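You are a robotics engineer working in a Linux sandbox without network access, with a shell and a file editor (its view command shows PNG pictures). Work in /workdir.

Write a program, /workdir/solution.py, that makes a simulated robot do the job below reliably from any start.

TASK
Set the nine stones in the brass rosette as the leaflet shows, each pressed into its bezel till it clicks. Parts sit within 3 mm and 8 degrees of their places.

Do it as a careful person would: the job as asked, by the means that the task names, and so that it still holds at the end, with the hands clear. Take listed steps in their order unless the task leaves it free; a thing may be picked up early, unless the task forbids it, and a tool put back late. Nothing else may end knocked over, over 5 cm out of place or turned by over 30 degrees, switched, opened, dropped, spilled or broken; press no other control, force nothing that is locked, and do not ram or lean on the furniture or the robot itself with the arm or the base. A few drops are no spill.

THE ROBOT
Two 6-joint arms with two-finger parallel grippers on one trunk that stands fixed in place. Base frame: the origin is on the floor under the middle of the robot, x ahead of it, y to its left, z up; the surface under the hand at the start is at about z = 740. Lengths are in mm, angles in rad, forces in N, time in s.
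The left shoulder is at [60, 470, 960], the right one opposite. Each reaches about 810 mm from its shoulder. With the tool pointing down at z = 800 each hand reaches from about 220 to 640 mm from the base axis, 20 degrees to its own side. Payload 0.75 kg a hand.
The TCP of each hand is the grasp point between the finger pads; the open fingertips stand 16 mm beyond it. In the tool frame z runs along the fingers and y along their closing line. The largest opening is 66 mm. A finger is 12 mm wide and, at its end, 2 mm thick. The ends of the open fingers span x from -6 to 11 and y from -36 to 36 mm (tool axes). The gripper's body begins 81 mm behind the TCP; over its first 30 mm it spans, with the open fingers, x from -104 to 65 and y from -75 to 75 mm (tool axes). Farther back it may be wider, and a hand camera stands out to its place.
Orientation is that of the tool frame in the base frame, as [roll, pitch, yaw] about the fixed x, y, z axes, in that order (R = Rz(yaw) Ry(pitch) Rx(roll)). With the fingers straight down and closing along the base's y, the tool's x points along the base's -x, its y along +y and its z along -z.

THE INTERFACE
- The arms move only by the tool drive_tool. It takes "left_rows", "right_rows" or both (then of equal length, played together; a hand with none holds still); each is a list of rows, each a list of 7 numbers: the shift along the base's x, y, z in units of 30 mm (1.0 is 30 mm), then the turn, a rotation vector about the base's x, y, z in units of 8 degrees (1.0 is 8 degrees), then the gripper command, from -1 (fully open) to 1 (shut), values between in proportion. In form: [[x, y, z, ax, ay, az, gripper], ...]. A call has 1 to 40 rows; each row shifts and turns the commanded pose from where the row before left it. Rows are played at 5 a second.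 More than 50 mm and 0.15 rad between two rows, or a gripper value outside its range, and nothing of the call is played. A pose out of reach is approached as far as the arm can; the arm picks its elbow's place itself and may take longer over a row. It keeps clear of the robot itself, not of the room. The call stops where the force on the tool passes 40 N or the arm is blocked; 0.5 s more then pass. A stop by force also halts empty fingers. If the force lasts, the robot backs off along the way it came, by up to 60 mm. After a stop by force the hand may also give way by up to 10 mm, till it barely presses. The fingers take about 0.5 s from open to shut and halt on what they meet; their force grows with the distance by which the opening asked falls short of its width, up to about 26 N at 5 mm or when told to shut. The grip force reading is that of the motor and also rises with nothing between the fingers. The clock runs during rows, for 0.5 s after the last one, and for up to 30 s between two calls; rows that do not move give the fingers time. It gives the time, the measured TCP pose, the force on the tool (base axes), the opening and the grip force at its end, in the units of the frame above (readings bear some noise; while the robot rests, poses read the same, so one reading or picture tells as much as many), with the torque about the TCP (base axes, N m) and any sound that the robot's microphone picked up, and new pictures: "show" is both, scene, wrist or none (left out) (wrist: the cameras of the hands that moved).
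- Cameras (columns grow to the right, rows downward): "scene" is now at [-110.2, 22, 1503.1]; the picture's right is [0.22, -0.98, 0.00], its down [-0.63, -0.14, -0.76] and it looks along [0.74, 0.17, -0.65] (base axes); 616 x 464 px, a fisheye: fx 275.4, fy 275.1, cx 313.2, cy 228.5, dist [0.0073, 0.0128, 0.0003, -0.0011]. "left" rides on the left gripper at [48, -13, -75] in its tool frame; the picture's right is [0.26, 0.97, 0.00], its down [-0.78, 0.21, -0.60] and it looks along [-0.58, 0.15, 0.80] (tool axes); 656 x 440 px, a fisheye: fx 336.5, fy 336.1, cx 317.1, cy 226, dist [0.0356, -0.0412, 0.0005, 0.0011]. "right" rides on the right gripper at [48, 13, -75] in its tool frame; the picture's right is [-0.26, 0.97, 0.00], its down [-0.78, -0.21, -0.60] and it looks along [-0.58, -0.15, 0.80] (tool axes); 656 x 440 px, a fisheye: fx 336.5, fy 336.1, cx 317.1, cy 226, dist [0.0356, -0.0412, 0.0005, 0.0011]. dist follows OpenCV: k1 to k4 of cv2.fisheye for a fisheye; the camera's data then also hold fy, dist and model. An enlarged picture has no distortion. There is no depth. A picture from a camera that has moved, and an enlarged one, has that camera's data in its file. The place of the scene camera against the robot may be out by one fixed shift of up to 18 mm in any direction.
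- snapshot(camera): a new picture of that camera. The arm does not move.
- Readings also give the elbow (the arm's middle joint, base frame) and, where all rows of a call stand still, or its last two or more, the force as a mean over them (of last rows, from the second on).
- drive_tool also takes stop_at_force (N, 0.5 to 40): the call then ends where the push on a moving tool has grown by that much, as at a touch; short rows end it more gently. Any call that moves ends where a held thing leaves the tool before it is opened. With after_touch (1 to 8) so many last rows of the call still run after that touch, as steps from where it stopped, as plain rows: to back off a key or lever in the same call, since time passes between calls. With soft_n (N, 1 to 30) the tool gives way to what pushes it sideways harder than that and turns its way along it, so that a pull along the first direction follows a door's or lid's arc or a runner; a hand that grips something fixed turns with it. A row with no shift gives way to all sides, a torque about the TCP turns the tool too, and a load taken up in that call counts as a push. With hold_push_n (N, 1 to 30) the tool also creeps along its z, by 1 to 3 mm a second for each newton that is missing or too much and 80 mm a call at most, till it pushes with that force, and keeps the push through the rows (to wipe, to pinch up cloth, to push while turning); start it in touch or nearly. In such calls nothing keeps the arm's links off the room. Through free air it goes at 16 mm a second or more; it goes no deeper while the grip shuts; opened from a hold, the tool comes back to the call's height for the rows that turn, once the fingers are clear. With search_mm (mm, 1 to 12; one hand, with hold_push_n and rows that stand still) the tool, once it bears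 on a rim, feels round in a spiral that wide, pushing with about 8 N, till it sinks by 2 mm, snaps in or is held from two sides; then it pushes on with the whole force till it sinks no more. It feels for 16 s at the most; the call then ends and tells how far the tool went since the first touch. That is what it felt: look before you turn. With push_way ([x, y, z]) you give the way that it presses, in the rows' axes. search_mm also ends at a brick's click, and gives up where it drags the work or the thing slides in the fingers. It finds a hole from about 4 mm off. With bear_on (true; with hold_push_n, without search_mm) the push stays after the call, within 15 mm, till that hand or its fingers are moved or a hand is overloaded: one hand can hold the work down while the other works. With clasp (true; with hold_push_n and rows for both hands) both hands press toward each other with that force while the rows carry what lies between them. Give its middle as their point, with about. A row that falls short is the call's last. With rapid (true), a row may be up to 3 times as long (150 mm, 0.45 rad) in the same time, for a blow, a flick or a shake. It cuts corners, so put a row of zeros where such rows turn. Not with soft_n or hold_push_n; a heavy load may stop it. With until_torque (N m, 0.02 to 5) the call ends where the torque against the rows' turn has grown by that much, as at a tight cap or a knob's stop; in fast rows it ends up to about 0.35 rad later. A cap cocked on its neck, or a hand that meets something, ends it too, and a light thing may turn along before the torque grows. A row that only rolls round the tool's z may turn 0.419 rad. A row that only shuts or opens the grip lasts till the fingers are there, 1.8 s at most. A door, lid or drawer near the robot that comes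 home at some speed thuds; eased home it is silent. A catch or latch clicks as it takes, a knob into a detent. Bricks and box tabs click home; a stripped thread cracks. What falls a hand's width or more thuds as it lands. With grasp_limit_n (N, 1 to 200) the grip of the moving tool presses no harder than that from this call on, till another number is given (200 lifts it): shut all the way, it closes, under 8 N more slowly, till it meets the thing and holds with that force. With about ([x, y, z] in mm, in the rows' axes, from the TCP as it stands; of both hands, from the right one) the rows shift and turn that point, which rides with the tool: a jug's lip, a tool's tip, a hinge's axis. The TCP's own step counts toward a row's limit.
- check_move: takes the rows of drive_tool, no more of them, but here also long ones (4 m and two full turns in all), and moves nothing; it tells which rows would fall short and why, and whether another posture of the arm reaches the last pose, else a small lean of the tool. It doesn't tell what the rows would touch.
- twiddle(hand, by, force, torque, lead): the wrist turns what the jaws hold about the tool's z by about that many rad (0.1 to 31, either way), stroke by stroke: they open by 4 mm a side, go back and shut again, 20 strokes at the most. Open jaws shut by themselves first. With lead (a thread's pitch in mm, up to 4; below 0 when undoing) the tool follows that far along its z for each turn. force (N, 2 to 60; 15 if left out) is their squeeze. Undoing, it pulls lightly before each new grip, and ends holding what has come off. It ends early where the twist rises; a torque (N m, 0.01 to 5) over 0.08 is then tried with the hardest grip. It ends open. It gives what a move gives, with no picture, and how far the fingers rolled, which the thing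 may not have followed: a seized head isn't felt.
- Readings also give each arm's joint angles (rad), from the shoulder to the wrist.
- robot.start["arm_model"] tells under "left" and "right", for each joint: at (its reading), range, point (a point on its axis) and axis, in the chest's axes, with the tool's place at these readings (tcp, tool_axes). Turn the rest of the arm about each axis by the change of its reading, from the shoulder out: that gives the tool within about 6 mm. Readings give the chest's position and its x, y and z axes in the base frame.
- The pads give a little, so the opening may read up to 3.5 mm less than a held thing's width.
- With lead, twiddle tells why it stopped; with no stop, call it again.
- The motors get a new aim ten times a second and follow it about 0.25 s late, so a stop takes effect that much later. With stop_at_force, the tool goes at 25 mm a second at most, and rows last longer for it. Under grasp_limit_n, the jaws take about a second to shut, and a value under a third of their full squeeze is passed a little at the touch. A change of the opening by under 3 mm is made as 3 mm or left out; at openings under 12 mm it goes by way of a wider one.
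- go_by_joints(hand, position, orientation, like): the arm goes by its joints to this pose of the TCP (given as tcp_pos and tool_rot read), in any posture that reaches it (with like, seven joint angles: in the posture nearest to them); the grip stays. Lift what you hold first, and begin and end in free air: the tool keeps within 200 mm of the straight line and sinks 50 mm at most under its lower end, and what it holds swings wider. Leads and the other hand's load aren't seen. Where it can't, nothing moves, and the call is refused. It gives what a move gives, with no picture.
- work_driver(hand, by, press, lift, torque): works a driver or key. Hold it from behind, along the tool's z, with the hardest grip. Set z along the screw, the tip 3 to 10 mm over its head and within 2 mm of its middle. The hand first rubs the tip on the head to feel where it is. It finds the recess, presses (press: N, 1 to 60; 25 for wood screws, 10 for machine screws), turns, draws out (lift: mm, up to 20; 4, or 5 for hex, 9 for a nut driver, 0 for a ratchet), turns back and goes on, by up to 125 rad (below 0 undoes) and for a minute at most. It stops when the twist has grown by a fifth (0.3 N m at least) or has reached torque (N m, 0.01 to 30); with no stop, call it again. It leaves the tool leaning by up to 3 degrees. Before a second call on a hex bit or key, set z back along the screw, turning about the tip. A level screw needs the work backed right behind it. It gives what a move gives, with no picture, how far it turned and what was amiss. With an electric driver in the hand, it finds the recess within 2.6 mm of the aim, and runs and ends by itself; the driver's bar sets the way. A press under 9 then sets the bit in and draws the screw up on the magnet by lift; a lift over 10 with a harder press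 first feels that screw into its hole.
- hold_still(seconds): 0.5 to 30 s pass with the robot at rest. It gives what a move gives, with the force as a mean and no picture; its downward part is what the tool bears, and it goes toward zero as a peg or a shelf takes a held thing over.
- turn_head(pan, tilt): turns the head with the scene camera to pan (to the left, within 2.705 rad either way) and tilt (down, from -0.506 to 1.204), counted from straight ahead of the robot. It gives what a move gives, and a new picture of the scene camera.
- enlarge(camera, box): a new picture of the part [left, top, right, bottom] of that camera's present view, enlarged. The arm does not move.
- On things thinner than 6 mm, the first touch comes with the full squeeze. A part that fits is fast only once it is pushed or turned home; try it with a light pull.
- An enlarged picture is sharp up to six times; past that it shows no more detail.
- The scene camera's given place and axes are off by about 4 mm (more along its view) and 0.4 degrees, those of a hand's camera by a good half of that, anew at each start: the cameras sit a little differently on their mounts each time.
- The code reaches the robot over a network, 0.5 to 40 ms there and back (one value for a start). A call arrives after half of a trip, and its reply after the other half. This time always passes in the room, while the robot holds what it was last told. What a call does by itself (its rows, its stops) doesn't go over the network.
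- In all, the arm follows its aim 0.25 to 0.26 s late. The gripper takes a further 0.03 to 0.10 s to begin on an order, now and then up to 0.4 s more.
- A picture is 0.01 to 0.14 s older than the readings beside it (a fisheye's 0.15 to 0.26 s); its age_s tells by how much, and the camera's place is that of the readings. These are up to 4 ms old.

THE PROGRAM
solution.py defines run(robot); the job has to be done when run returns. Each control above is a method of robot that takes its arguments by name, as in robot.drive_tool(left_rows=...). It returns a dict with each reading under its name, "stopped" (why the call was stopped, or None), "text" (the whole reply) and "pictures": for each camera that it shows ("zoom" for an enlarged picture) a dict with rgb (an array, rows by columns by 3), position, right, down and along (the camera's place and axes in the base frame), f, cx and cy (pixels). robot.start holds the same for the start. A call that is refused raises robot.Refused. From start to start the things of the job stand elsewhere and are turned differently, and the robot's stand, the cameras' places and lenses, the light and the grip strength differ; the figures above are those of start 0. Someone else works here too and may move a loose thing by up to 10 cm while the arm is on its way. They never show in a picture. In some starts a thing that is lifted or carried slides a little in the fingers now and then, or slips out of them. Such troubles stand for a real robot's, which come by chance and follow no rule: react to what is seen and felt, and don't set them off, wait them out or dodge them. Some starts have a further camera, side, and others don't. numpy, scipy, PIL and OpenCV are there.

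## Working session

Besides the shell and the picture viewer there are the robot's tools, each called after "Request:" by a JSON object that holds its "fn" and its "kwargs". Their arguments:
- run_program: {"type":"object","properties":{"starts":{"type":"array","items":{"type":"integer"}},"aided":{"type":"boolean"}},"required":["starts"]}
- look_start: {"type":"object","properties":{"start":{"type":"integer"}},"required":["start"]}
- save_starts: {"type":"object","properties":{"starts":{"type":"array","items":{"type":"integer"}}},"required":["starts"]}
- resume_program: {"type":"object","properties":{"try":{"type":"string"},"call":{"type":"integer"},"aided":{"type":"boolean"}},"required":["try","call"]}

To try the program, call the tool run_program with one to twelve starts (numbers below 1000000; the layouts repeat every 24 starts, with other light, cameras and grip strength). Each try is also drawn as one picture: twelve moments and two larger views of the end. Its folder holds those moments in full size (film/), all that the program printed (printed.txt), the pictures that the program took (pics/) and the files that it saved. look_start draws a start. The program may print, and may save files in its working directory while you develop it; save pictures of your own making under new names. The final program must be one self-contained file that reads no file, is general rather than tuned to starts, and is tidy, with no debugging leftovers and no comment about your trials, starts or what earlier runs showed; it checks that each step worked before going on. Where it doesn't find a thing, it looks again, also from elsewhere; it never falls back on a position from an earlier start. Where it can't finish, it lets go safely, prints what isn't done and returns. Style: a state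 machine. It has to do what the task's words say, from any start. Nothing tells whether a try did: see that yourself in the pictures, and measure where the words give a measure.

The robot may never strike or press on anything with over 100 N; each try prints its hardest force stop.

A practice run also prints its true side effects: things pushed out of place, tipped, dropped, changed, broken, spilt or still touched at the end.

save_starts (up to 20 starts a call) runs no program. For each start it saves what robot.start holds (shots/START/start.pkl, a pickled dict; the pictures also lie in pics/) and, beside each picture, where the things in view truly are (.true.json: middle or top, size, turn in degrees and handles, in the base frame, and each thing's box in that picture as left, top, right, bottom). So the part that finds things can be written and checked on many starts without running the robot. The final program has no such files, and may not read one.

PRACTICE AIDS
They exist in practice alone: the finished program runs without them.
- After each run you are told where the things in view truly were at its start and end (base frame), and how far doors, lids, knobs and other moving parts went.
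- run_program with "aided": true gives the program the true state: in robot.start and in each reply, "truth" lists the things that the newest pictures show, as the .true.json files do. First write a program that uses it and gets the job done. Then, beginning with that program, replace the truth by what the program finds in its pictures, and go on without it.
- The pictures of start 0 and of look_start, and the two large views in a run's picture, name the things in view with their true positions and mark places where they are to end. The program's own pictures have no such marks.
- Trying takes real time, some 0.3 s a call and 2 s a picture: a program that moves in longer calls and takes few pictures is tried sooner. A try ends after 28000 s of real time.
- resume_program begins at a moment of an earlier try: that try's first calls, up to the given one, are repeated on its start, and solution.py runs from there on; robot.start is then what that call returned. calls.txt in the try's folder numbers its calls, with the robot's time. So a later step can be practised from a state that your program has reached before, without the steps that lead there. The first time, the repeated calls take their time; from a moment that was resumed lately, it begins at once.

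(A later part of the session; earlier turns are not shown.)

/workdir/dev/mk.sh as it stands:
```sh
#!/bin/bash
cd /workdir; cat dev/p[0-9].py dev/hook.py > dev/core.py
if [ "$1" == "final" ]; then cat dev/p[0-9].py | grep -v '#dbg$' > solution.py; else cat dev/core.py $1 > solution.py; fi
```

```bash
cd /workdir; cat dev/p3.py dev/p4.py dev/p5.py
```

```text
# ---------------------------------------------------------------- the arms

class Setback(Exception):
    """A step didn't work out; the program lets go, looks again and goes on from what it sees."""


UPPER_ARM, UPPER_BEND, FOREARM, WRIST = np.hypot(59.55, 300), np.arctan2(59.55, 300), 300.0, 199.8
HAND = frame([3.5, 0, 16], np.diag([-1.0, 1.0, -1.0]))  # in the tool's frame
HAND_BODY = np.array([[x, y, z] for x in (-62, 108) for y in (-75, 75) for z in (97, 127)], float)
HAND_BOX = [150, 10, 490, 350]  # the part of a hand camera's picture that is enlarged
JOINT_LOW = np.array([-3.0, -1.7, 0.4, -1.0, 0.16, -2.9])
JOINT_HIGH = np.array([3.0, 1.21, 2.9, 1.0, 2.1, 2.9])
FRICTION = np.array([1.8, 13, 6, 2, 3.5, 2]) / 1000  # how far a joint's aim leads it, to either side
DROOP = np.array([0, -20, -10, 0, 2, 0]) / 1000
LEVERS = np.array([500, 500, 400, 200, 200, 30])  # mm at the fingertips for each rad
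FULL_OPENING = 66.0
CREEP = 0.4     # mm that a row with hold_push_n goes through free air, for each N
SLANT = 0.2     # of the line on which a hand comes in: mm toward the shoulder for each mm down
# Errors of the readings: joint offsets, sag of three joints, shift of the base, offset of the hand.
ERROR_SPREAD = np.r_[[0.04] * 6, [0.015] * 3, 12, 12, 5, [1.5] * 3, [0.005] * 3]


class Arm:
    """One arm: where its hand truly is, and moves that make up for the friction in its joints."""

    def __init__(self, robot, side):
        self.robot, self.side = robot, side
        self.sense = -1 if side == "left" else 1
        self.shoulder = np.array([60, -470.0 * self.sense, 960])
        self.errors = np.zeros(len(ERROR_SPREAD))
        self.sightings = []
        self.eye = None         # the camera in the hand's frame
        self.opening = FULL_OPENING
        self.droop = DROOP.copy()
        self.heading = np.zeros(6)  # the way each joint went last
        self.parked = False
        self.clicked = False
        self.read(robot.start)
        self.aim = self.joints

    # Kinematics

    def tool_at(self, joints):
        waist = about_z(self.sense * joints[0])
        forearm = waist @ about_y(joints[1] + joints[2])
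        axes = forearm @ about_z(self.sense * joints[3]) @ about_y(joints[4]) @ about_z(self.sense * joints[5])
        upper = waist @ about_y(joints[1] + UPPER_BEND)
        return frame(self.shoulder + UPPER_ARM * upper[:, 2] + FOREARM * forearm[:, 2] + WRIST * axes[:, 2], axes)

    def joints_for_tool(self, tool):
        wrist = tool[:3, 3] - WRIST * tool[:3, 2] - self.shoulder
        bend = np.arccos(np.clip((wrist @ wrist - UPPER_ARM ** 2 - FOREARM ** 2) / (2 * UPPER_ARM * FOREARM), -1, 1))
        upper = (np.arctan2(length(wrist[:2]), wrist[2])
                 - np.arctan2(FOREARM * np.sin(bend), UPPER_ARM + FOREARM * np.cos(bend)))
        waist = np.arctan2(wrist[1], wrist[0])
        rest = (about_z(waist) @ about_y(upper + bend)).T @ tool[:3, :3]
        return np.array([self.sense * waist, upper - UPPER_BEND, bend + UPPER_BEND,
                         self.sense * np.arctan2(rest[1, 2], rest[0, 2]), np.arccos(np.clip(rest[2, 2], -1, 1)),
                         self.sense * np.arctan2(rest[2, 1], -rest[2, 0])])

    @staticmethod
    def misreading(joints, errors):
        pitches = np.cumsum(joints[[1, 2, 4]]) + [UPPER_BEND, 0, 0]
        overhang = np.cumsum((np.sin(pitches) * [UPPER_ARM, FOREARM, WRIST])[::-1])[::-1]
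        result = errors[:6].copy()
        result[[1, 2, 4]] += errors[6:9] * (overhang - [500, 250, 0]) / 500
        return result

    def hand_at(self, joints, errors):
        tool = self.tool_at(joints + self.misreading(joints, errors))
        return frame(errors[9:12]) @ tool @ HAND @ from_vector(errors[12:])

    def joints_for(self, hand):
        """The joint readings at which the hand truly has this pose."""
        true = self.joints_for_tool(frame(-self.errors[9:12]) @ hand @ invert(HAND @ from_vector(self.errors[12:])))
        return true - self.misreading(true - self.errors[:6], self.errors)

    def margin(self, hand):
        """How far the nearest joint stays from its limit at this pose; below 0 if it is out of reach."""
        joints = self.joints_for(hand)
        return min((joints - JOINT_LOW).min(), (JOINT_HIGH - joints).min())

    def bearing(self, spot):
        way = spot[:2] - self.shoulder[:2]
        return np.arctan2(way[1], way[0])

    def distance(self, spots):
        return length(spots[..., :2] - self.shoulder[:2])

    @property
    def hand(self):
        return self.hand_at(self.joints, self.errors)

    # Seeing and calibrating

    def look(self):
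        picture = self.robot.enlarge(camera=self.side, box=HAND_BOX)["pictures"]["zoom"]
        if self.eye is None:
            given = invert(self.tool_at(self.joints) @ HAND) @ camera_of(picture)
            fit = fit_fingers(View(picture, given), self.width)
            dbg('fingers', self.side, fit.share, fit.pose[:3, 3])  #dbg
            if fit.share < 0.5:
                raise Setback("the %s hand's camera doesn't show its fingertips" % self.side)
            self.eye = invert(fit.pose) @ given
        return View(picture, self.hand @ self.eye)

    def learn(self, view, seen, known, spread):
        """Refits the arm's errors to one more sighting of a known frame; returns how that moves what was seen."""
        sighting = (self.joints, self.eye @ invert(view.camera) @ seen, invert(known), np.array(spread))
        apart = [old for old in self.sightings if abs(old[0] - self.joints).max() > 0.08]
        self.sightings = apart[-30:] + [sighting]

        def misfit(scaled):
            errors = scaled * ERROR_SPREAD
            return np.concatenate([scaled] + [to_vector(back @ self.hand_at(joints, errors) @ local) / sigma
                                              for joints, local, back, sigma in self.sightings])

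        before = self.hand
        self.errors = least_squares(misfit, self.errors / ERROR_SPREAD, loss="soft_l1", f_scale=2, max_nfev=12).x * ERROR_SPREAD
        change = self.hand @ invert(before)
        view.camera = change @ view.camera
        dbg('learn', self.side, 'before', to_vector(invert(known) @ seen) * MD, 'after', to_vector(invert(known) @ change @ seen) * MD)  #dbg
        return change

    # Moving

    def read(self, reply):
        side = self.side
        axes = Rotation.from_euler("xyz", reply[side + "_tool_rot"]).as_matrix()
        self.joints = self.joints_for_tool(frame(reply[side + "_tcp_pos"], axes))
        self.width = reply[side + "_width"]
        self.force = np.array(reply.get(side + "_mean force", reply[side + "_contact_force"]))
        self.clicked |= re.search(r"heard:.*(snap|click)", reply["text"]) is not None

    def play(self, aims, rest=2):
        """Sends the arm through these joint aims, one row each, and lets it come to rest."""
        grip = 1 - 2 * self.opening / FULL_OPENING
        tools = [self.tool_at(aim) for aim in (self.aim, *aims)]
        rows = []
        for start, end in zip(tools, tools[1:]):
            shift = (end[:3, 3] - start[:3, 3]) / 30
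            turn = to_vector(end @ invert(start))[3:] / (8 * DEG)
            parts = int(max(length(shift) / 1.6, length(turn) / 1.05)) + 1
            rows += [[*map(float, np.r_[shift, turn] / parts), grip]] * parts
        rows += [[0.0] * 6 + [grip]] * rest
        self.parked = False
        for first in range(0, len(rows), 40):
            reply = self.robot.drive_tool(**{self.side + "_rows": rows[first:first + 40]})
            self.read(reply)
            if reply["stopped"]:
                self.aim = self.joints
                raise Setback("the %s arm was stopped: %s" % (self.side, reply["stopped"]))
        if aims:
            self.aim = aims[-1]
        trace(self)  #dbg

    def way(self, goal, step):
        """Joint readings along a straight, gently begun and ended line to the goal."""
        first, last = self.joints, self.joints_for(goal)
        if self.margin(goal) < -0.04:
            raise Setback("a pose is out of the %s arm's reach" % self.side)
        start = self.hand[:3, 3]
        count = int(1.5 * max(length(goal[:3, 3] - start) / step, abs(last - first).max() / 0.12)) + 1
        times = np.arange(1, count + 1) / count
        way = []
        for share in times ** 2 * (3 - 2 * times):
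            axes = self.hand_at(first + share * (last - first), self.errors)[:3, :3]
            way.append(self.joints_for(frame(start + share * (goal[:3, 3] - start), axes)))
        return way

    def move(self, goal, step=35, free=True):
        """Moves the hand to a pose.  In `free` air the miss teaches how far the joints droop."""
        aims, reached, aim = [], self.joints, self.aim
        for joints in self.way(goal, step):
            going = abs(joints - reached) * LEVERS > 0.12
            self.heading = np.where(going, np.sign(joints - reached), self.heading)
            aim = np.where(going, joints + self.droop + self.heading * FRICTION, aim)
            reached = np.where(going, joints, reached)
            aims.append(aim)
        moved = aim != self.aim
        self.goal = reached  #dbg
        self.play(aims)
        if free:
            self.droop = np.where(moved, self.aim - self.joints - self.heading * FRICTION, self.droop)

    def miss(self, goal):
        return goal[:3, 3] - self.hand[:3, 3]

    def push(self, way, force, rows=1, **options):
        """Lets the hand creep along a way till it bears with this force, or the rows are over."""
        hand, before = self.hand, self.joints
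        start, end = (self.tool_at(self.joints_for(frame(hand[:3, 3] + shift, hand[:3, :3]))) for shift in (0, way))
        still = [0.0] * 6 + [1 - 2 * self.opening / FULL_OPENING]
        reply = self.robot.drive_tool(**{self.side + "_rows": [still] * rows}, hold_push_n=float(force),
                                      push_way=(end - start)[:3, 3].tolist(), **options)
        self.read(reply)
        self.heading = np.where(abs(self.joints - before) > 0.002, np.sign(self.joints - before), self.heading)
        self.aim = self.joints + self.droop + self.heading * FRICTION
        return reply

    def outward(self, pose):
        return about_z(self.bearing(pose[:2, 3]))[:, 0]

    def over(self, goal, height):
        """The pose at this height on the line along which `approach` comes down to the goal."""
        return frame(goal[:3, 3] + height * UP + SLANT * np.clip(height - 1, 0, 20) * self.outward(goal), goal[:3, :3])

    def approach(self, goal, height=0.0):
        """Creeps down to a height over the goal; False if something holds the hand up.

        A joint that turns back throws the fingertips off by some mm.  On a steep line toward
        the shoulder none has to, and creeping is steadier than plain rows are.
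        """
        outward = self.outward(goal)
        across = np.cross(UP, outward)
        held_up = 0.0
        while -self.miss(goal)[2] > height + 0.4:
            above = -self.miss(goal)[2]
            drop = min(above - height, np.clip(above / 3, 1.5, 3.5))
            miss = self.miss(self.over(goal, above - drop))
            way = (np.clip(0.9 * miss @ outward, -0.55 * drop, 0) * outward
                   + np.clip(0.9 * miss @ across, -drop, drop) * across - drop * UP)
            self.push(way, max(length(way) / CREEP, 1.5))
            dbg('   creep %.1f' % -self.miss(goal)[2], 'way', np.array([way @ outward, way @ across, way[2]]), 'off', -np.array([self.miss(goal) @ outward, self.miss(goal) @ across]), 'F', self.force)  #dbg
            held_up = held_up + drop if above + self.miss(goal)[2] < 0.3 * drop else 0.0
            if held_up > 4 and self.force[2] > 5 or held_up > 20:
                return False
        return True

    def set_opening(self, opening):
        self.opening = float(np.clip(opening, 0, FULL_OPENING))
        self.play([], rest=4)

    def rise(self, height):
        """Goes straight up till the fingertips are at least this high over the table."""
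        hand = self.hand
        if hand[2, 3] < TABLE + height - 10:
            self.move(raised(hand, TABLE + height - hand[2, 3]), free=False)

    def park(self):
        """Takes the hand out of the scene camera's way; going by joints also makes its aim known exactly."""
        if self.parked:
            return
        tool = frame([300, -450 * self.sense, 1000], HAND[:3, :3])
        self.rise(110)
        self.aim = self.joints_for_tool(tool)
        reply = self.robot.go_by_joints(hand=self.side, position=tool[:3, 3].tolist(), orientation=[np.pi, 0.0, np.pi],
                                        like=np.insert(self.aim, 2, 0).tolist())
        self.read(reply)
        self.droop = DROOP.copy()
        self.parked = True


# ---------------------------------------------------------------- the table, seen from the head

AREA_X, AREA_Y = np.arange(190, 780.0, 2), np.arange(-520, 520.0, 2)
AREA = with_z(np.stack(np.meshgrid(AREA_X, AREA_Y), -1), TABLE)


def upright(pose):
    return frame(pose[:3, 3], about_z(yaw_of(pose)))


def apart(first, second):
    """Distance along the table, and turn, between two frames."""
    return length(first[:2, 3] - second[:2, 3]), abs(wrap(yaw_of(first) - yaw_of(second)))


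class Scene:
    """The scene camera, held still, and where it has last seen each thing."""

    def __init__(self, robot):
        self.robot = robot
        self.lens = robot.turn_head(pan=0.0, tilt=0.87)["pictures"]["scene"]
        self.camera = camera_of(self.lens)
        self.rosette = None
        self.leaflet = None
        self.loose = {}

    def look(self, points):
        """An enlarged view that holds these points."""
        local = apply(invert(self.camera), np.reshape(points, (-1, 3)))
        off = length(local[:, :2]) + 1e-9
        pixels = self.lens["f"] * local[:, :2] * (np.arctan2(off, local[:, 2]) / off)[:, None]
        half = max(np.ptp(pixels, axis=0).max() / 2, 52)
        middle = (pixels.min(0) + pixels.max(0)) / 2 + [self.lens["cx"], self.lens["cy"]]
        middle = np.clip(middle, half, np.array(self.lens["rgb"].shape[1::-1]) - half)
        box = [int(edge) for edge in (*(middle - half), *(middle + half))]
        return View(self.robot.enlarge(camera="scene", box=box)["pictures"]["zoom"], self.camera)

    def survey(self, filled):
        """Brings the places of the rosette and of the stones that aren't set up to date."""
        overview = self.look(AREA[[0, 0, -1, -1], [0, -1, 0, -1]])
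        self.find_rosette(overview, filled)
        overview.camera = self.camera
        if self.leaflet is None:
            self.leaflet = find_leaflet(overview, self.rosette[:2, 3] + [200, 0])
        behind = apply(invert(self.leaflet), AREA)
        allowed = (behind[..., 0] < 0) | (abs(behind[..., 1]) > LEAFLET_WIDTH / 2 + 100)
        for stone in filled:
            allowed &= length(AREA[..., :2] - (self.rosette @ stone.seat)[:2, 3]) > stone.radius + 6
        off_brass = length(AREA[..., :2] - self.rosette[:2, 3]) > ROSETTE_RADIUS + 2
        spots = {stone: find_blobs(overview, stone, AREA_X, AREA_Y, allowed & (off_brass | (stone is not CITRINE)))
                 for stone in STONES if stone not in filled}
        self.loose = {stone: pose for stone, pose in self.loose.items()
                      if any(length(spot - pose[:2, 3]) < 11 for spot in spots.get(stone, ()))}
        for stone in spots:
            if stone not in self.loose:
                self.find_stone(stone, spots[stone])

    def find_rosette(self, overview, filled):
        if self.rosette is not None:
            fit = fit_rosette(overview, self.rosette, (9, 9, 0.1, 1e-4, 1e-4, 0.1), 5, filled)
            distance, turn = apart(fit.pose, self.rosette)
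            if fit.share > 0.5 and distance < 1.5 and turn < DEG:
                return
        guess = search_rosette(overview, on_table((480, 0)), 350, np.pi / 8)
        view = self.look(guess[:3, 3])
        first = self.leaflet is None
        guess = search_rosette(view, guess, 16, 6 * DEG, (-20, -10, 0, 10, 20) if first else (0,))
        spread = (20, 20, 20, 0.01, 0.01, 0.1) if first else (20, 20, 0.1, 1e-4, 1e-4, 0.1)
        fit = max((fit_rosette(view, guess @ turned(k * np.pi / 4), spread, 4, filled) for k in range(8)),
                  key=lambda fit: fit.share)
        dbg('scene rosette', fit.share, to_vector(fit.pose) * MD)  #dbg
        if fit.share < 0.5:
            raise Setback("the rosette isn't to be seen")
        self.rosette = on_table(fit.pose[:2, 3], yaw_of(fit.pose))
        if first:   # the rosette lies flat on the table, which corrects the camera's height and tilt
            self.camera = self.rosette @ invert(fit.pose) @ self.camera

    def find_stone(self, stone, spots):
        for spot in spots:
            if any(length(spot - pose[:2, 3]) < 12 for pose in self.loose.values()):
                continue
            guess = on_table(spot)
            view = self.look(guess[:3, 3])
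            fit = search_stone(view, stone, guess, 12, (20, 20, 0.3, 0.01, 0.01, 1))
            dbg('scene', stone.name, fit.share, to_vector(fit.pose) * MD)  #dbg
            keep('scene stone', view, stone=stone.name, guess=guess, pose=fit.pose, share=fit.share)  #dbg
            if fit.share > 0.65:
                self.loose[stone] = on_table(fit.pose[:2, 3], yaw_of(fit.pose))
                return


# ---------------------------------------------------------------- planning

LEANS = np.array([0, 8, 14, 20, 25, 30, 35, 40, 44, 48]) * DEG
WORK_REACH = 495.0      # of the rosette's middle from the working arm's shoulder
PICK_REACH = 545.0      # of a stone that is laid ready for that arm
DECK_EDGE = 180.0       # the robot's own deck ends at this x
HOVER = 45.0            # of the fingertips over a grip, for a look at it
CARRY = 29.0            # of a carried stone over the table
SPOTS = np.stack(np.meshgrid(np.arange(270, 641.0, 15), np.arange(-390, 391.0, 15)), -1).reshape(-1, 2)


def leaning(lean):
    """From an upright grip to the hand's frame, with the fingers pointing forward by `lean`."""
    return frame([3 * np.sin(lean), 0, 0], about_y(-lean))


def is_clear(arm, scene, hand, opening):
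    """Whether the hand stays off the leaflet, which leans back, and off the robot's deck."""
    body = apply(invert(scene.leaflet) @ hand, HAND_BODY)
    if np.any((body[:, 0] > 0.4 * body[:, 2] - 10) & (abs(body[:, 1]) < LEAFLET_WIDTH / 2 + 80)):
        return False
    fingers = apply(hand, np.r_[finger(opening, -1, 55), finger(opening, 1, 55)])
    return fingers[:, 0].min() - arm.errors[9] > DECK_EDGE


def crowding(scene, stone, hand, opening):
    """By how much the open fingers come too near to other stones."""
    ends = apply(hand, np.r_[finger(opening, -1, 13), finger(opening, 1, 13)])[:, :2]
    gaps = [length(ends - pose[:2, 3]).min() - other.radius for other, pose in scene.loose.items() if other is not stone]
    return max(0.0, 5 - min(gaps, default=5))


def open_for(grip):
    return min(grip.width + 16, FULL_OPENING)


@dataclass
class Grasp:
    cost: float
    grip: Grip
    hand: np.ndarray


def plan_grasp(arm, scene, stone, lean, extra=lambda hand: 0.0):
    """The cheapest way for this arm to take a stone at this lean, or None."""
    options = []
    for grip in stone.grips:
        hand = scene.loose[stone] @ grip.place @ leaning(lean)
        margin = min(arm.margin(hand), arm.margin(raised(hand, HOVER)) + 0.03)
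        if margin > 0 and is_clear(arm, scene, hand, open_for(grip)):
            cost = (grip.risk + 3 * max(0.0, 0.07 - margin) + 0.02 * abs(arm.joints_for(hand)[5])
                    + 0.2 * crowding(scene, stone, hand, open_for(grip)) + extra(hand))
            options.append(Grasp(cost, grip, hand))
    return min(options, key=lambda grasp: grasp.cost, default=None)


def seat_turn(arm, rosette, stone, held):
    """The turn, among those in which the stone fits its bezel, that suits the arm best, and its cost."""
    def cost(turn):
        hand = rosette @ stone.seat @ turned(turn) @ invert(held)
        return 0.03 * abs(arm.joints_for(hand)[5]) + (10 if arm.margin(hand) < 0.02 else 0)

    return min((cost(turn), turn) for turn in np.arange(stone.symmetry) * 2 * np.pi / stone.symmetry)


def plan_setting(arm, scene, stone):
    """A grasp from straight above with which the stone can also be put into its bezel, or None."""
    grasp = plan_grasp(arm, scene, stone, 0.0,
                       lambda hand: seat_turn(arm, scene.rosette, stone, invert(hand) @ scene.loose[stone])[0])
    return grasp if grasp and grasp.cost < 5 else None


def track_gap(rosette, goal, spots):
    """How far these spots stay from the rosette, loop and all, as it slides straight to the goal."""
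    loop = rosette[:2, 0] * 106
    return np.minimum(off_segment(spots, rosette[:2, 3], goal) - ROSETTE_RADIUS,
                      off_segment(spots, rosette[:2, 3] + loop, goal + loop) - 12)


def in_the_way(scene, goal):
    return [stone for stone, pose in scene.loose.items()
            if 0 < track_gap(scene.rosette, scene.rosette[:2, 3], pose[:2, 3])
            and track_gap(scene.rosette, goal, pose[:2, 3]) < stone.radius + 6]


def plan_workplace(arms, scene):
    """The arm that is to set the stones, and the spot where the rosette is to lie meanwhile."""
    options = []
    for arm in arms:
        passes = sum(arm.distance(pose[:2, 3]) > PICK_REACH + 30 for pose in scene.loose.values())
        for spot in [scene.rosette[:2, 3], *SPOTS]:
            if spot[0] > 345 and abs(spot[1]) < 330 and 380 < arm.distance(spot) <= WORK_REACH:
                slide = length(spot - scene.rosette[:2, 3])
                options.append((slide + 40 * len(in_the_way(scene, spot)) + 25 * passes, arm, spot))
    return min(options, key=lambda option: option[0])[1:]


def set_down_pose(arm, hand, held, spot):
    """The hand's pose that stands the held stone on this spot; a leaning hand faces away from its shoulder."""
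    stone = hand @ held
    heading = arm.bearing(stone[:2, 3]) if tilt_of(hand) < 4 * DEG else yaw_of(hand)
    return on_table(spot, yaw_of(stone) + arm.bearing(spot) - heading) @ invert(held)


def plan_shift(arms, worker, scene, stone, workplace):
    """How to bring a stone off the rosette's track and toward the worker, as (arm, grasp, spot), or None."""
    pose = scene.loose[stone]
    others = [other[:2, 3] for name, other in scene.loose.items() if name is not stone]
    room = np.min([length(SPOTS - other) for other in others] + [np.full(len(SPOTS), 100.0)], 0)
    gap = track_gap(scene.rosette, workplace, SPOTS)
    costs = (0.02 * np.maximum(worker.distance(SPOTS) - PICK_REACH, 0) + 0.002 * length(SPOTS - pose[:2, 3])
             + 0.01 * np.maximum(75 - room, 0) + 0.01 * np.maximum(55 - gap, 0))
    order = [k for k in costs.argsort() if room[k] > 52 and gap[k] > 36 and length(SPOTS[k] - pose[:2, 3]) > 25]
    options = []
    for arm in arms:
        for lean in LEANS:
            grasp = plan_grasp(arm, scene, stone, lean)
            if grasp is None:
                continue
            for k in order:
                if arm.distance(SPOTS[k]) < 600 + 180 * lean:
                    end = set_down_pose(arm, grasp.hand, invert(grasp.hand) @ pose, SPOTS[k])
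                    if arm.margin(end) > 0.03 and is_clear(arm, scene, end, open_for(grasp.grip)):
                        options.append((grasp.cost + costs[k] + 0.5 * lean, arm, grasp, SPOTS[k]))
                        break
    return min(options, key=lambda option: option[0])[1:] if options else None


def plan_slide(arm, scene, goal):
    """A grip on the rosette's middle, and the farthest pose toward the goal that it can be slid to with it."""
    start = scene.rosette
    turn = wrap(yaw_of(goal) - yaw_of(start))
    for share in (1, 0.8, 0.6, 0.4, 0.2):
        end = on_table(start[:2, 3] + share * (goal[:2, 3] - start[:2, 3]), yaw_of(start) + share * turn)
        options = []
        for lean in LEANS:
            for heading in arm.bearing(start[:2, 3]) + np.arange(-40, 41, 5) * DEG:
                grip = frame([0, 0, PLATE_TOP + 0.5 + 5 * np.sin(lean)], about_z(heading - yaw_of(start))) @ leaning(lean)
                margin = min(arm.margin(pose @ grip) for pose in (start, end, raised(start, HOVER), raised(end, HOVER)))
                if margin > 0 and all(is_clear(arm, scene, pose @ grip, 56) for pose in (start, end)):
                    twist = max(abs(arm.joints_for(pose @ grip)[3]) for pose in (start, end))
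                    options.append((lean + 8 * max(0.0, 0.08 - margin) + 0.2 * twist, grip))
        if options:
            return min(options, key=lambda option: option[0])[1], end
    raise Setback("the rosette is out of the %s arm's reach" % arm.side)


def plan_views(arm, scene, count):
    """Poses, as unlike each other as may be, from which the hand's camera sees the rosette."""
    middle = scene.rosette[:3, 3]
    options = []
    for heading in arm.bearing(middle) + np.array([0, -35, 35, -70, 70]) * DEG:
        for lean in np.array([0, 15, 30]) * DEG:
            for distance in (90, 130, 190):
                axes = about_z(heading) @ about_y(-lean)
                hand = frame(middle + axes @ (np.array([44.5, 0, -91]) + (distance + 90) * about_y(-0.38)[:, 2]), axes)
                if hand[2, 3] > TABLE + 65 and arm.margin(hand) > 0.1 and is_clear(arm, scene, hand, FULL_OPENING):
                    options.append(hand)
    chosen = options[:1]
    while 0 < len(chosen) < min(count, len(options)):
        taken = np.array([arm.joints_for(hand) for hand in chosen])
        chosen.append(max(options, key=lambda hand: length((arm.joints_for(hand) - taken) * [3, 2, 1, 1, 1, 1]).min()))
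    return chosen
```

```bash
cd /workdir; cat dev/p6.py dev/hook.py
```

```text
# ---------------------------------------------------------------- the job

# How far a thing may be from where a hand's camera expects it, along and about its axes.
FAR = (20, 20, 20, 0.05, 0.05, 0.1)
NEAR = (5, 5, 0.1, 0.001, 0.001, 0.01)
CLOSE = (1, 1, 0.03, 0.0005, 0.0005, 0.003)
STANDING = (20, 20, 1, 0.002, 0.002, 1)
GRIPPED = (3, 3, 0.03, 0.001, 0.001, 0.3)

OVER_RIM = RIM_TOP - SEAT_FLOOR + 1.5   # of a stone over its seat, where it has to be lined up
MOST_SETBACKS = 12                      # in a row, with no stone set between them


class State(Enum):
    SURVEY = auto()     # park the arms and look over the table
    DECIDE = auto()     # choose the next step from what was seen
    SLIDE = auto()      # slide the rosette to the workplace, or back
    SHIFT = auto()      # move a stone out of the rosette's way, or into the worker's reach
    PICK = auto()       # take the next stone
    INSERT = auto()     # lower it into its bezel and let go
    PRESS = auto()      # press it home
    RECOVER = auto()    # let go safely after a setback
    FINISH = auto()
    END = auto()


@dataclass
class Load:
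    """A stone between the fingers."""
    pose: np.ndarray        # in the hand's frame
    look: Fit               # its last fit in that frame, at the depth that its size suggests
    taken_at: np.ndarray    # the hand's pose as it took it


class Job:
    def __init__(self, robot):
        self.robot = robot
        self.arms = [Arm(robot, side) for side in ("left", "right")]
        self.scene = None
        self.worker = None      # the arm that sets the stones
        self.workplace = None
        self.home = None        # where the rosette lay at first
        self.filled = []
        self.stone = None       # the one being dealt with
        self.load = None
        self.rosette = None     # as a hand's camera has last seen it
        self.goal = None        # of a slide
        self.slides_back = 0
        self.setbacks = 0

    def run(self):
        steps = {State.SURVEY: self.survey, State.DECIDE: self.decide, State.SLIDE: self.slide,
                 State.SHIFT: self.shift, State.PICK: self.pick, State.INSERT: self.insert,
                 State.PRESS: self.press, State.RECOVER: self.recover, State.FINISH: self.finish}
        state = State.SURVEY
        while state is not State.END:
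            dbg('==', state.name, self.stone and self.stone.name)  #dbg
            try:
                state = steps[state]()
            except (Setback, self.robot.Refused) as trouble:
                print("Setback:", trouble)
                dbg('SETBACK', trouble)  #dbg
                self.setbacks += 1
                state = State.RECOVER if self.setbacks < MOST_SETBACKS + 3 else State.FINISH

    # States

    def survey(self):
        for arm in self.arms:
            arm.park()
        self.scene = self.scene or Scene(self.robot)
        self.scene.survey(self.filled)
        if self.home is None:
            self.home = self.scene.rosette
            self.worker, self.workplace = plan_workplace(self.arms, self.scene)
            dbg('worker', self.worker.side, self.workplace, self.scene.leaflet[:2, 3])  #dbg
        return State.DECIDE

    def decide(self):
        scene = self.scene
        if len(self.filled) == len(STONES):
            distance, turn = apart(scene.rosette, self.home)
            if max(distance / 2, turn / DEG) < max(1, self.slides_back - 1):
                return State.FINISH
            self.slides_back += 1
            self.goal = self.home
            return State.SLIDE
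        if self.worker.distance(scene.rosette[:2, 3]) > WORK_REACH + 8:
            blocking = in_the_way(scene, self.workplace)
            if blocking:
                self.stone = blocking[0]
                return State.SHIFT
            self.goal = on_table(self.workplace, yaw_of(scene.rosette))
            return State.SLIDE
        self.workplace = scene.rosette[:2, 3]
        self.stone = next(stone for stone in STONES if stone not in self.filled)
        if self.stone not in scene.loose:
            raise Setback("the %s isn't to be seen" % self.stone.name)
        return State.PICK if plan_setting(self.worker, scene, self.stone) else State.SHIFT

    def slide(self):
        arm, scene = self.worker, self.scene
        self.calibrate(arm)
        grip, end = plan_slide(arm, scene, self.goal)
        dbg('slide', arm.side, 'lean', tilt_of(grip) / DEG, end[:2, 3])  #dbg
        arm.opening = 58.0
        self.rosette = scene.rosette
        for height, sight in ((HOVER, FAR), (24, NEAR)):
            arm.move(arm.over(self.rosette @ grip, height))
            self.see_rosette(arm, arm.look(), sight)
        arm.approach(self.rosette @ grip)
        dbg('at grip', arm.miss(self.rosette @ grip), arm.force)  #dbg
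        arm.set_opening(0)
        dbg('gripped', arm.width, arm.force)  #dbg
        if not 40 < arm.width < 47:
            raise Setback("the fingers missed the rosette's middle bezel")
        self.see_rosette(arm, arm.look(), CLOSE)
        start = arm.hand
        goal = end @ invert(on_table(self.rosette[:2, 3], yaw_of(self.rosette))) @ start
        count = int(length(arm.miss(goal)) / 35) + 1
        lag = np.zeros(3)
        for share in (*np.arange(1, count + 1) / count, 1):
            part = frame(start[:3, 3] + share * (goal[:3, 3] - start[:3, 3]), goal[:3, :3])
            arm.move(frame(part[:3, 3] + lag, part[:3, :3]), step=12, free=False)
            dbg('slid', arm.miss(part), arm.force, arm.width)  #dbg
            lag += 0.7 * arm.miss(part) * [1, 1, 0]
            if arm.width < 40 or length(lag) > 20:
                raise Setback("the rosette doesn't follow the hand")
        arm.set_opening(56)
        return State.SURVEY

    def shift(self):
        stone, scene = self.stone, self.scene
        plan = plan_shift(self.arms, self.worker, scene, stone, self.workplace)
        if plan is None:
            raise Setback("neither hand can take the %s" % stone.name)
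        arm, grasp, spot = plan
        dbg('shift', arm.side, tilt_of(grasp.hand) / DEG, spot)  #dbg
        self.take(arm, grasp)
        self.put_down(arm, set_down_pose(arm, arm.hand, self.load.pose, spot))
        return State.SURVEY

    def pick(self):
        arm = self.worker
        self.take(arm, plan_setting(arm, self.scene, self.stone))
        self.see_load(arm, arm.look())
        return State.INSERT

    def insert(self):
        arm, stone, load = self.worker, self.stone, self.load
        self.rosette = self.scene.rosette
        seat = stone.seat @ turned(seat_turn(arm, self.rosette, stone, load.pose)[1])

        def over_seat(height):
            return raised(self.rosette @ seat, height) @ invert(load.pose)

        def offset():
            return invert(self.rosette @ seat) @ arm.hand @ load.pose

        def watch(sight):
            view = arm.look()
            self.see_load(arm, view)
            self.see_rosette(arm, view, sight)

        arm.move(over_seat(CARRY - SEAT_FLOOR), step=25)
        watch(NEAR)
        for _ in range(4):
            arm.move(arm.over(over_seat(OVER_RIM), 32))
            arm.move(arm.over(over_seat(OVER_RIM), 19))
            arm.approach(over_seat(OVER_RIM), 7)
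            watch(CLOSE)
            arm.approach(over_seat(OVER_RIM))
            dbg('OFFSET', to_vector(offset()) * MD, 'overhang', stone.overhang(offset()), arm.force)  #dbg
            if stone.overhang(offset()) > 1.1:
                continue
            arm.clicked = False
            arm.approach(over_seat(-3))
            dbg('OFFSET', to_vector(offset()) * MD, 'overhang', stone.overhang(offset()), arm.force)  #dbg
            if arm.clicked or offset()[2, 3] < 2.6:
                self.let_go(arm, 35)
                return State.PRESS
        raise Setback("the %s doesn't go into its bezel" % stone.name)

    def press(self):
        arm, stone = self.worker, self.stone
        view = arm.look()
        self.see_rosette(arm, view, CLOSE)
        seat = self.rosette @ stone.seat
        fit = fit_stone(view, stone, raised(seat, 2), GRIPPED, 2)
        dbg('LOOSE', fit.share, to_vector(invert(seat) @ fit.pose) * MD)  #dbg
        keep('loose', view, stone=stone.name, guess=raised(seat, 2), pose=fit.pose, share=fit.share)  #dbg
        top = frame(seat[:3, 3] + CROWN * UP, about_z(yaw_of(arm.hand)))
        arm.set_opening(0)
        arm.move(arm.over(raised(top, 3), 16))
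        arm.approach(raised(top, 3))
        arm.approach(raised(top, -3))
        dbg('touch', arm.miss(top))  #dbg
        for force in (12, 17, 22, 26, 30):
            heard = arm.clicked
            arm.push(-UP - 0.4 * arm.outward(top), force, 6)
            dbg('press', force, arm.miss(top), arm.force, arm.clicked)  #dbg
            if heard:
                break
        arm.move(raised(top, 40))
        if not arm.clicked:
            raise Setback("the %s hasn't clicked" % stone.name)
        self.filled.append(stone)
        self.setbacks = 0
        return State.SURVEY

    def recover(self):
        for arm in self.arms:
            if not arm.parked and self.load and arm.width > 8:
                arm.rise(CARRY + 15)
                self.put_down(arm, self.load.taken_at)
            elif not arm.parked:
                self.let_go(arm)
            arm.park()
        return State.SURVEY if self.setbacks < MOST_SETBACKS else State.FINISH

    def finish(self):
        left = [stone.name for stone in STONES if stone not in self.filled]
        print("Not set: %s." % ", ".join(left) if left else "All nine stones are set.")
        return State.END

    # Steps that the states share

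    def calibrate(self, arm):
        """Before an arm's first use, views of the rosette tell how its readings are off."""
        if arm.sightings:
            return
        self.rosette = self.scene.rosette
        for hand in plan_views(arm, self.scene, 5):
            arm.move(hand)
            self.see_rosette(arm, arm.look(), FAR)

    def see_rosette(self, arm, view, sight):
        """Finds the rosette in a hand's view.  Unless that is a close one, the arm learns from it."""
        solids = [(arm.hand @ self.load.pose, self.stone.corners)] if self.load else []
        fit = fit_rosette(view, self.rosette, sight, 3 if sight is CLOSE else 5, self.filled, solids)
        if fit.share < 0.6 and sight is not CLOSE:
            scope = (40, 14 * DEG, (-24, -12, 0, 12, 24)) if sight is FAR else (16, 4 * DEG)
            other = fit_rosette(view, search_rosette(view, self.rosette, *scope), sight, 5, self.filled, solids)
            fit = other if other.share > fit.share else fit
        dbg('  rosette', fit.share, fit.count, to_vector(invert(self.rosette) @ fit.pose) * MD)  #dbg
        keep('rosette', view, guess=self.rosette, pose=fit.pose, share=fit.share, filled=len(self.filled), solids=solids, sight=sight)  #dbg
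        if fit.share < 0.4 or fit.count < 70:
            raise Setback("the rosette isn't where it was")
        self.rosette = fit.pose
        if sight is not CLOSE:
            tilt = 0.004 if sight is FAR else 0.05
            self.rosette = arm.learn(view, fit.pose, self.scene.rosette, (1, 1, 0.6, tilt, tilt, 0.005)) @ fit.pose

    def see_load(self, arm, view):
        """Checks that the stone still sits in the fingers as it did, and follows its creep."""
        load = self.load
        fit = fit_stone(view, self.stone, arm.hand @ load.look.pose, GRIPPED, 0.8)
        dbg('  held', fit.share, to_vector(invert(arm.hand @ load.look.pose) @ fit.pose) * MD, arm.width)  #dbg
        keep('held', view, stone=self.stone.name, guess=arm.hand @ load.look.pose, pose=fit.pose, share=fit.share, hand=arm.hand, width=arm.width)  #dbg
        fit.pose = invert(arm.hand) @ fit.pose
        if arm.width < 8 or fit.share < 0.65 * load.look.share or apart(fit.pose, load.look.pose)[0] > 0.55:
            raise Setback("the %s has slid in the fingers" % self.stone.name)
        load.pose, load.look = load.pose @ invert(load.look.pose) @ fit.pose, fit

    def take(self, arm, grasp):
        """Picks the stone up from the table."""
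        stone = self.stone
        self.calibrate(arm)
        known = pose = self.scene.loose.pop(stone)
        place = invert(known) @ grasp.hand
        dbg('take', arm.side, 'risk', grasp.grip.risk, 'width', grasp.grip.width, 'q', arm.joints_for(grasp.hand))  #dbg
        arm.opening = open_for(grasp.grip)
        for height, shift, turn in ((HOVER, 25, np.pi), (22, 6, 10 * DEG)):
            arm.move(arm.over(pose @ place, height))
            view = arm.look()
            fit = search_stone(view, stone, pose, shift, STANDING, turn)
            dbg('  stone', fit.share, fit.count, to_vector(invert(pose) @ fit.pose) * MD)  #dbg
            keep('stone', view, stone=stone.name, guess=pose, pose=fit.pose, share=fit.share)  #dbg
            if fit.share < 0.55:
                raise Setback("the %s isn't where it was" % stone.name)
            seen = fit.pose
            if apart(seen, pose)[0] > 12 or apart(seen, pose)[1] > 15 * DEG:
                self.scene.loose[stone] = on_table(seen[:2, 3], yaw_of(seen))
                raise Setback("the %s doesn't lie as it seemed to" % stone.name)
            if height == HOVER:
                seen = arm.learn(view, seen, raised(known, 1), (2, 2, 1, 1, 1, 1)) @ seen
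            bias = seen[2, 3] - TABLE
            pose = upright(view.lowered(seen, bias))
        arm.approach(pose @ place)
        dbg('at grip', arm.miss(pose @ place), arm.force)  #dbg
        self.load = Load(invert(arm.hand) @ pose, fit, arm.hand)
        arm.set_opening(0)
        dbg('gripped', arm.width, 'of', grasp.grip.width, arm.force)  #dbg
        view = arm.look()
        fit = search_stone(view, stone, view.lowered(pose, -bias), 4, GRIPPED, 15 * DEG)
        dbg('  first', fit.share, to_vector(invert(view.lowered(pose, -bias)) @ fit.pose) * MD)  #dbg
        keep('first', view, stone=stone.name, guess=view.lowered(pose, -bias), pose=fit.pose, share=fit.share, hand=arm.hand)  #dbg
        if abs(arm.width + 1 - grasp.grip.width) > 4 or fit.share < 0.45:
            raise Setback("the fingers haven't got the %s" % stone.name)
        self.load.pose = invert(arm.hand) @ view.lowered(fit.pose, bias)
        self.load.look = Fit(invert(arm.hand) @ fit.pose, fit.share, fit.count)
        arm.move(raised(arm.hand, CARRY), step=20)

    def put_down(self, arm, hand):
        arm.move(raised(hand, CARRY), step=25)
        arm.move(raised(hand, 12))
        arm.approach(raised(hand, -5))
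        dbg('down', arm.miss(hand), arm.force)  #dbg
        self.let_go(arm)

    def let_go(self, arm, height=50):
        arm.set_opening(max(arm.opening, arm.width + 10))
        self.load = None
        arm.move(raised(arm.hand, height), step=20, free=False)


def run(robot):
    Job(robot).run()

import pickle, time, traceback
np.set_printoptions(precision=2, suppress=True, linewidth=200)
MD = np.array([1, 1, 1, 1 / DEG, 1 / DEG, 1 / DEG])
LOG, TRACE, KEEP, NCALL = [], [], [], [0]
OUT = []
def dbg(*a, level=1):
    OUT.append('%d %s' % (NCALL[0], ' '.join('%.2f' % v if isinstance(v, float) else str(v) for v in a)))
def trace(arm):
    TRACE.append(dict(call=NCALL[0], side=arm.side, aim=arm.aim.copy(), q=arm.joints.copy(), goal=getattr(arm, 'goal', None), heading=arm.heading.copy(), force=arm.force, width=arm.width, opening=arm.opening, errors=arm.errors.copy()))
def keep(kind, view, **kw):
    KEEP.append(dict(kind=kind, call=getattr(view, 'call', NCALL[0]), camera=view.camera.copy(), **kw))
class Rec:
    def __init__(s, robot): s._r = robot; s.start = robot.start; s.Refused = robot.Refused; LOG.append(('start', {}, s._strip(robot.start)))
    def _strip(s, r): return {k: ({c: {a: b for a, b in p.items() if a != 'rgb'} for c, p in v.items()} if k == 'pictures' else v) for k, v in r.items()}
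    def __getattr__(s, name):
        def f(**kw):
            r = getattr(s._r, name)(**kw); NCALL[0] += 1; LOG.append((name, kw, s._strip(r)))
            extra = [l for l in r.get('text', '').split('\n') if l and not l.startswith(('clock', 'left_', 'right_', 'chest', 'head', 'left joints', 'right joints', 'truth'))]
            if extra and name != 'enlarge': dbg('TEXT', str(extra)[:300])
            return r
        return f
_main = globals().get('run')
def run(robot):
    t0 = time.process_time()
    try: (globals().get('experiment') or _main)(Rec(robot))
    except Exception: print(traceback.format_exc()[-900:]); dbg(traceback.format_exc())
    finally:
        dbg('cpu', time.process_time() - t0)
        pickle.dump(dict(log=LOG, trace=TRACE, keep=KEEP), open('log.pkl', 'wb')); open('dbg.txt', 'w').write('\n'.join(OUT) + '\n')
```

```bash
cd /workdir; cat dev/t3.py; cat dev/ins.py; cat dev/show.py; dev/mk.sh; timeout 550 python3 dev/t3.py 2>&1 | tail -40
```

```text
from t1 import *
ims=[]; oims=[]
for s in range(12):
    L=load(f'008_start{s}'); T=L[1+2][1]['truth']; Z=[r for t,r in L if t=='zoom scene']
    p=Z[0]['pictures']['zoom']; cam=camera_of(p); v=View(p,cam); t0=time.time()
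    g=search_rosette(v,on_table((480,0)),350,22.5*DEG)
    vz=v
    
    F=[fit_rosette(vz,g@turned(k*45*DEG),[20,20,1,.001,.001,.1],4) for k in range(8)]; f=max(F,key=lambda f:f.share)
    fix=on_table(f.pose[:2,3],yaw_of(f.pose))@invert(f.pose); cam=fix@cam; ros=fix@f.pose
    tr=np.array([t for t in json.load(open(f'shots/{s}/pics/000_scene.true.json'))['things'] if 'rosette' in t['name']][0]['centre'][:2])-[10,0]; off=ros[:2,3]-tr
    v=View(p,cam); lf=find_leaflet(v,ros[:2,3]+[200,0])
    print(s,np.round(sorted(f.share for f in F)[-2:],2)*100,'dz %.1f tilt %.2f yaw %.2f'%(f.pose[2,3]-740,tilt_of(f.pose)/DEG,yaw_of(ros)/DEG),off,'leaf',lf[:2,3]-ros[:2,3],round(yaw_of(lf)/DEG),'%.1fs'%(time.time()-t0))
    xs=np.arange(190,780.,2); ys=np.arange(-520,520.,2); P=with_z(np.stack(np.meshgrid(xs,ys),-1),740.)
    al=(apply(invert(lf),P)[...,0]<0)|(abs(apply(invert(lf),P)[...,1])>330)
    o=[]
    for t in T:
        if 'rosette' in t['name']: continue
        k=st(t['name']); a=al&(length(P[...,:2]-ros[:2,3])>100)
        if k is not EYE: a&=length(P[...,:2]-eye)>26 if 0 else True
        b=find_blobs(v,k,xs,ys,a); e=[length(q-off-t['centre'][:2]) for q in b]
        o.append(k.name.split()[-1][:4]+':'+','.join('%.0f'%x for x in e))
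        for r in Z:
            if r.get('_name')==t['name']:
                w=View(r['pictures']['zoom'],cam); ff=search_stone(w,k,on_table(b[int(np.argmin(e))]),10,[20,20,1,.02,.02,1]); W=tpose(t,k)
                o[-1]+='[%.2f %.0f %.0f]'%(ff.share,length(ff.pose[:2,3]-off-W[:2,3]),wrap(yaw_of(ff.pose)-yaw_of(W),2*np.pi/k.symmetry)/DEG); ims.append(draw(w,ff.pose,k,130))
    print('    ',' '.join(o))
    im=v.raw.astype('u1'); q=v.pixels(lf,[[0,-210,0],[0,210,0]]); cv2.line(im,tuple(np.int32(q[0])),tuple(np.int32(q[1])),(255,0,0),1); oims.append(im[100:260,160:450])
grid(ims,12); grid(oims,4,'/workdir/pics/b.png')
import sys,re
for f in sys.argv[1:]:
    print(f); line=''
    for l in open(f+'/dbg.txt'):
        w=l.split()
        if '== INSERT' in l: print(line) if line else 0; line='%s %s:'%(w[0],w[3][:5]); n=0
        m=re.match(r'(\d+) OFFSET \[(.*?)\] overhang (\S+)',l)
        if m:
            v=list(map(float,m[2].split()))
            if v[2]<10.5 and n<7: n+=1; line+=' %s(z%.1f o%.1f t%.0f)'%('|' if v[2]>6.2 else '',v[2],float(m[3]),(v[3]**2+v[4]**2)**.5)
        m=re.match(r'(\d+) LOOSE (\S+) \[(.*?)\]',l)
        if m: v=list(map(float,m[3].split())); line+=' L%s,%.1f'%(m[2],(v[0]**2+v[1]**2)**.5)
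        if 'snap' in l: line+=' SNAP'
        if 'SETBACK' in l: line+=' X'
    print(line)
"""show.py RUN call... : draws the fits kept at these calls"""
import sys, json, glob; sys.path.insert(0,'dev')
from core import *
from PIL import Image
BY={s.name:s for s in STONES}
def rundir(r): return r if r.startswith('runs/') else glob.glob('runs/%s*'%r)[0]
import functools
@functools.cache
def logof(d): return pickle.load(open(d+'/log.pkl','rb'))
def picture(d,call):
    calls=[i for i,l in enumerate(logof(d)['log']) if l[0]=='enlarge']; k=max(i for i,c in enumerate(calls) if c<=call)
    f=sorted(glob.glob(d+'/pics/*_zoom.png'),key=lambda n:int(n.split('/')[-1].split('_')[0]))[k]; p=json.load(open(f[:-4]+'.json')); p['rgb']=np.array(Image.open(f).convert('RGB')); return p
def keeps(d): return logof(d)['keep']
def dots(im,px,c):
    for x,y in px: cv2.circle(im,(int(x*16),int(y*16)),12,c,-1,cv2.LINE_AA,4)
def draw(im,v,k,pose=None,c=None):
    pose=k['pose'] if pose is None else pose
    if k['kind']=='rosette': dots(im,v.pixels(pose,EDGE_SECTIONS[:,1]),c or (255,0,255))
    else: dots(im,v.pixels(pose,stone_edges(v,BY[k['stone']],pose)[0]),c or (255,0,0))
def sheet(ims,nc,name='pics/show.png',w=1500):
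    h,ww=ims[0].shape[:2]; ims=[cv2.resize(i,(ww,h)) for i in ims]
    while len(ims)%nc: ims.append(ims[0]*0)
    g=np.vstack([np.hstack(ims[i:i+nc]) for i in range(0,len(ims),nc)]); s=min(1,w/g.shape[1]); Image.fromarray(cv2.resize(g,None,fx=s,fy=s,interpolation=cv2.INTER_AREA)).save(name)
if __name__=='__main__':
    d=rundir(sys.argv[1]); K=keeps(d); ims=[]
    for c in map(int,sys.argv[2:]):
        p=picture(d,c); im=p['rgb'].copy()
        for k in K:
            if k['call']==c: draw(im,View(p,k['camera']),k)
        cv2.putText(im,str(c),(5,25),0,.8,(255,255,255),2); ims.append(im)
    sheet(ims,min(len(ims),3) if len(ims)!=4 else 2)
0 [71. 86.] dz 2.0 tilt 0.03 yaw -0.27 [8.3 2.8] leaf [208.  36.] 0 0.2s
     drop:4,366 squa:2 oval:2,518 tria:4,363,316[0.81 4 -1] oblo:3 marq:2,262 hexa:7 trap:2 eye:7,523[1.00 3 -1]
1 [66. 80.] dz 3.3 tilt 0.05 yaw -0.22 [  4.3 -11.2] leaf [228.8  -7. ] -2 0.2s
     drop:3,335[1.00 4 -2] squa:3[0.84 3 1] oval:2,347[0.98 1 -4] tria:4,286,136[0.94 3 -1] oblo:2[0.95 3 -2] marq:4,61 hexa:6 trap:6[0.89 8 -2] eye:6,356
2 [67. 79.] dz 3.3 tilt 0.05 yaw -0.12 [3.5 1.4] leaf [213.1 -59.6] 2 0.2s
     drop:2,118[1.00 3 -0] squa:2[0.82 3 -0] oval:2,418 tria:4,213,309[0.92 4 -1] oblo:2 marq:2,108 hexa:4 trap:6 eye:7,426
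3 [68. 79.] dz 2.5 tilt 0.04 yaw 0.07 [ 6. -4.] leaf [169.9 -14.1] 4 0.2s
     drop:1,259[1.00 1 0] squa:0[0.95 1 0] oval:1,94[1.00 0 1] oblo:1 marq:0,198 hexa:3[0.87 1 1] trap:3[0.82 2 1] eye:91,5[0.99 1 -0]
4 [67. 80.] dz 2.2 tilt 0.04 yaw -0.30 [-2.9  9. ] leaf [176.5  -8.8] -8 0.2s
     drop:3,93 squa:2 oval:3,342[0.88 3 -1] tria:5,395,340 oblo:6 marq:2,341 hexa:7,459 trap:5 eye:339,8[0.97 0 -0]
5 [73. 86.] dz 2.6 tilt 0.04 yaw -0.19 [12.   1.9] leaf [229.6   0.9] -10 0.2s
     drop:5,251[0.92 4 -13] squa:1 oval:3,383 tria:1,290,131 oblo:1 marq:6,249 hexa:5 trap:5 eye:381,4[0.98 1 -0]
6 [73. 88.] dz 1.1 tilt 0.02 yaw -0.22 [-0.4 -3.2] leaf [232.5   1.5] -8 0.2s
     drop:7,205 squa:1,747 oval:1,334 oblo:3[0.94 1 -0] marq:2,402[1.00 3 1] hexa:5 trap:3[0.88 3 -0] eye:338,6[0.99 2 -0]
7 [73. 84.] dz 2.6 tilt 0.04 yaw -0.09 [-5.7 -0.1] leaf [208.  24.] 0 0.3s
     drop:1,284[1.00 2 -1] squa:3[0.93 4 -0] oval:4,477[0.93 4 -2] tria:2,276,242 oblo:1[0.79 2 -1] marq:3,323,307[0.94 1 1] hexa:6,540,522[0.89 3 1] trap:6 eye:4,482
8 [67. 78.] dz 2.5 tilt 0.04 yaw -0.03 [18.2 -9.5] leaf [212.1  40.3] -14 0.2s
     drop:6,132[1.00 6 0] squa:4,803 oval:5,151 tria:6,249,497 oblo:8 marq:3,104 hexa:6[0.85 4 -0] trap:8 eye:162,9,19[0.77 4 -2]
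9 [69. 81.] dz 3.0 tilt 0.04 yaw 0.03 [3.  0.2] leaf [205.8 -53.7] 4 0.3s
     drop:3,205 squa:2[0.91 3 1] oval:2,523 tria:1,375,177[0.79 1 0] oblo:1[0.91 1 -0] marq:3,297[0.95 2 -4] hexa:3 trap:1[0.70 1 -1] eye:8,534
10 [67. 82.] dz 0.8 tilt 0.01 yaw -0.06 [-9.1 -2.5] leaf [224.9  30.9] 2 0.2s
     drop:3,353[1.00 2 1] squa:2[0.93 1 1] oval:2,465[0.94 1 4] tria:2,266,345[0.89 3 -0] oblo:2 marq:3,357 hexa:3,386 trap:3[0.86 1 -0] eye:9,471[0.98 1 1]
11 [71. 87.] dz 3.2 tilt 0.05 yaw -0.21 [11.4 -9. ] leaf [226.  54.] 0 0.2s
     drop:2,183[1.00 3 -1] squa:0[0.82 0 1] oval:1,367[0.85 1 -1] tria:4,366,304[0.86 3 -0] oblo:3 marq:2,213 hexa:6[0.76 2 -0] trap:1[0.86 1 -0] eye:6,376[0.95 3 3]
```

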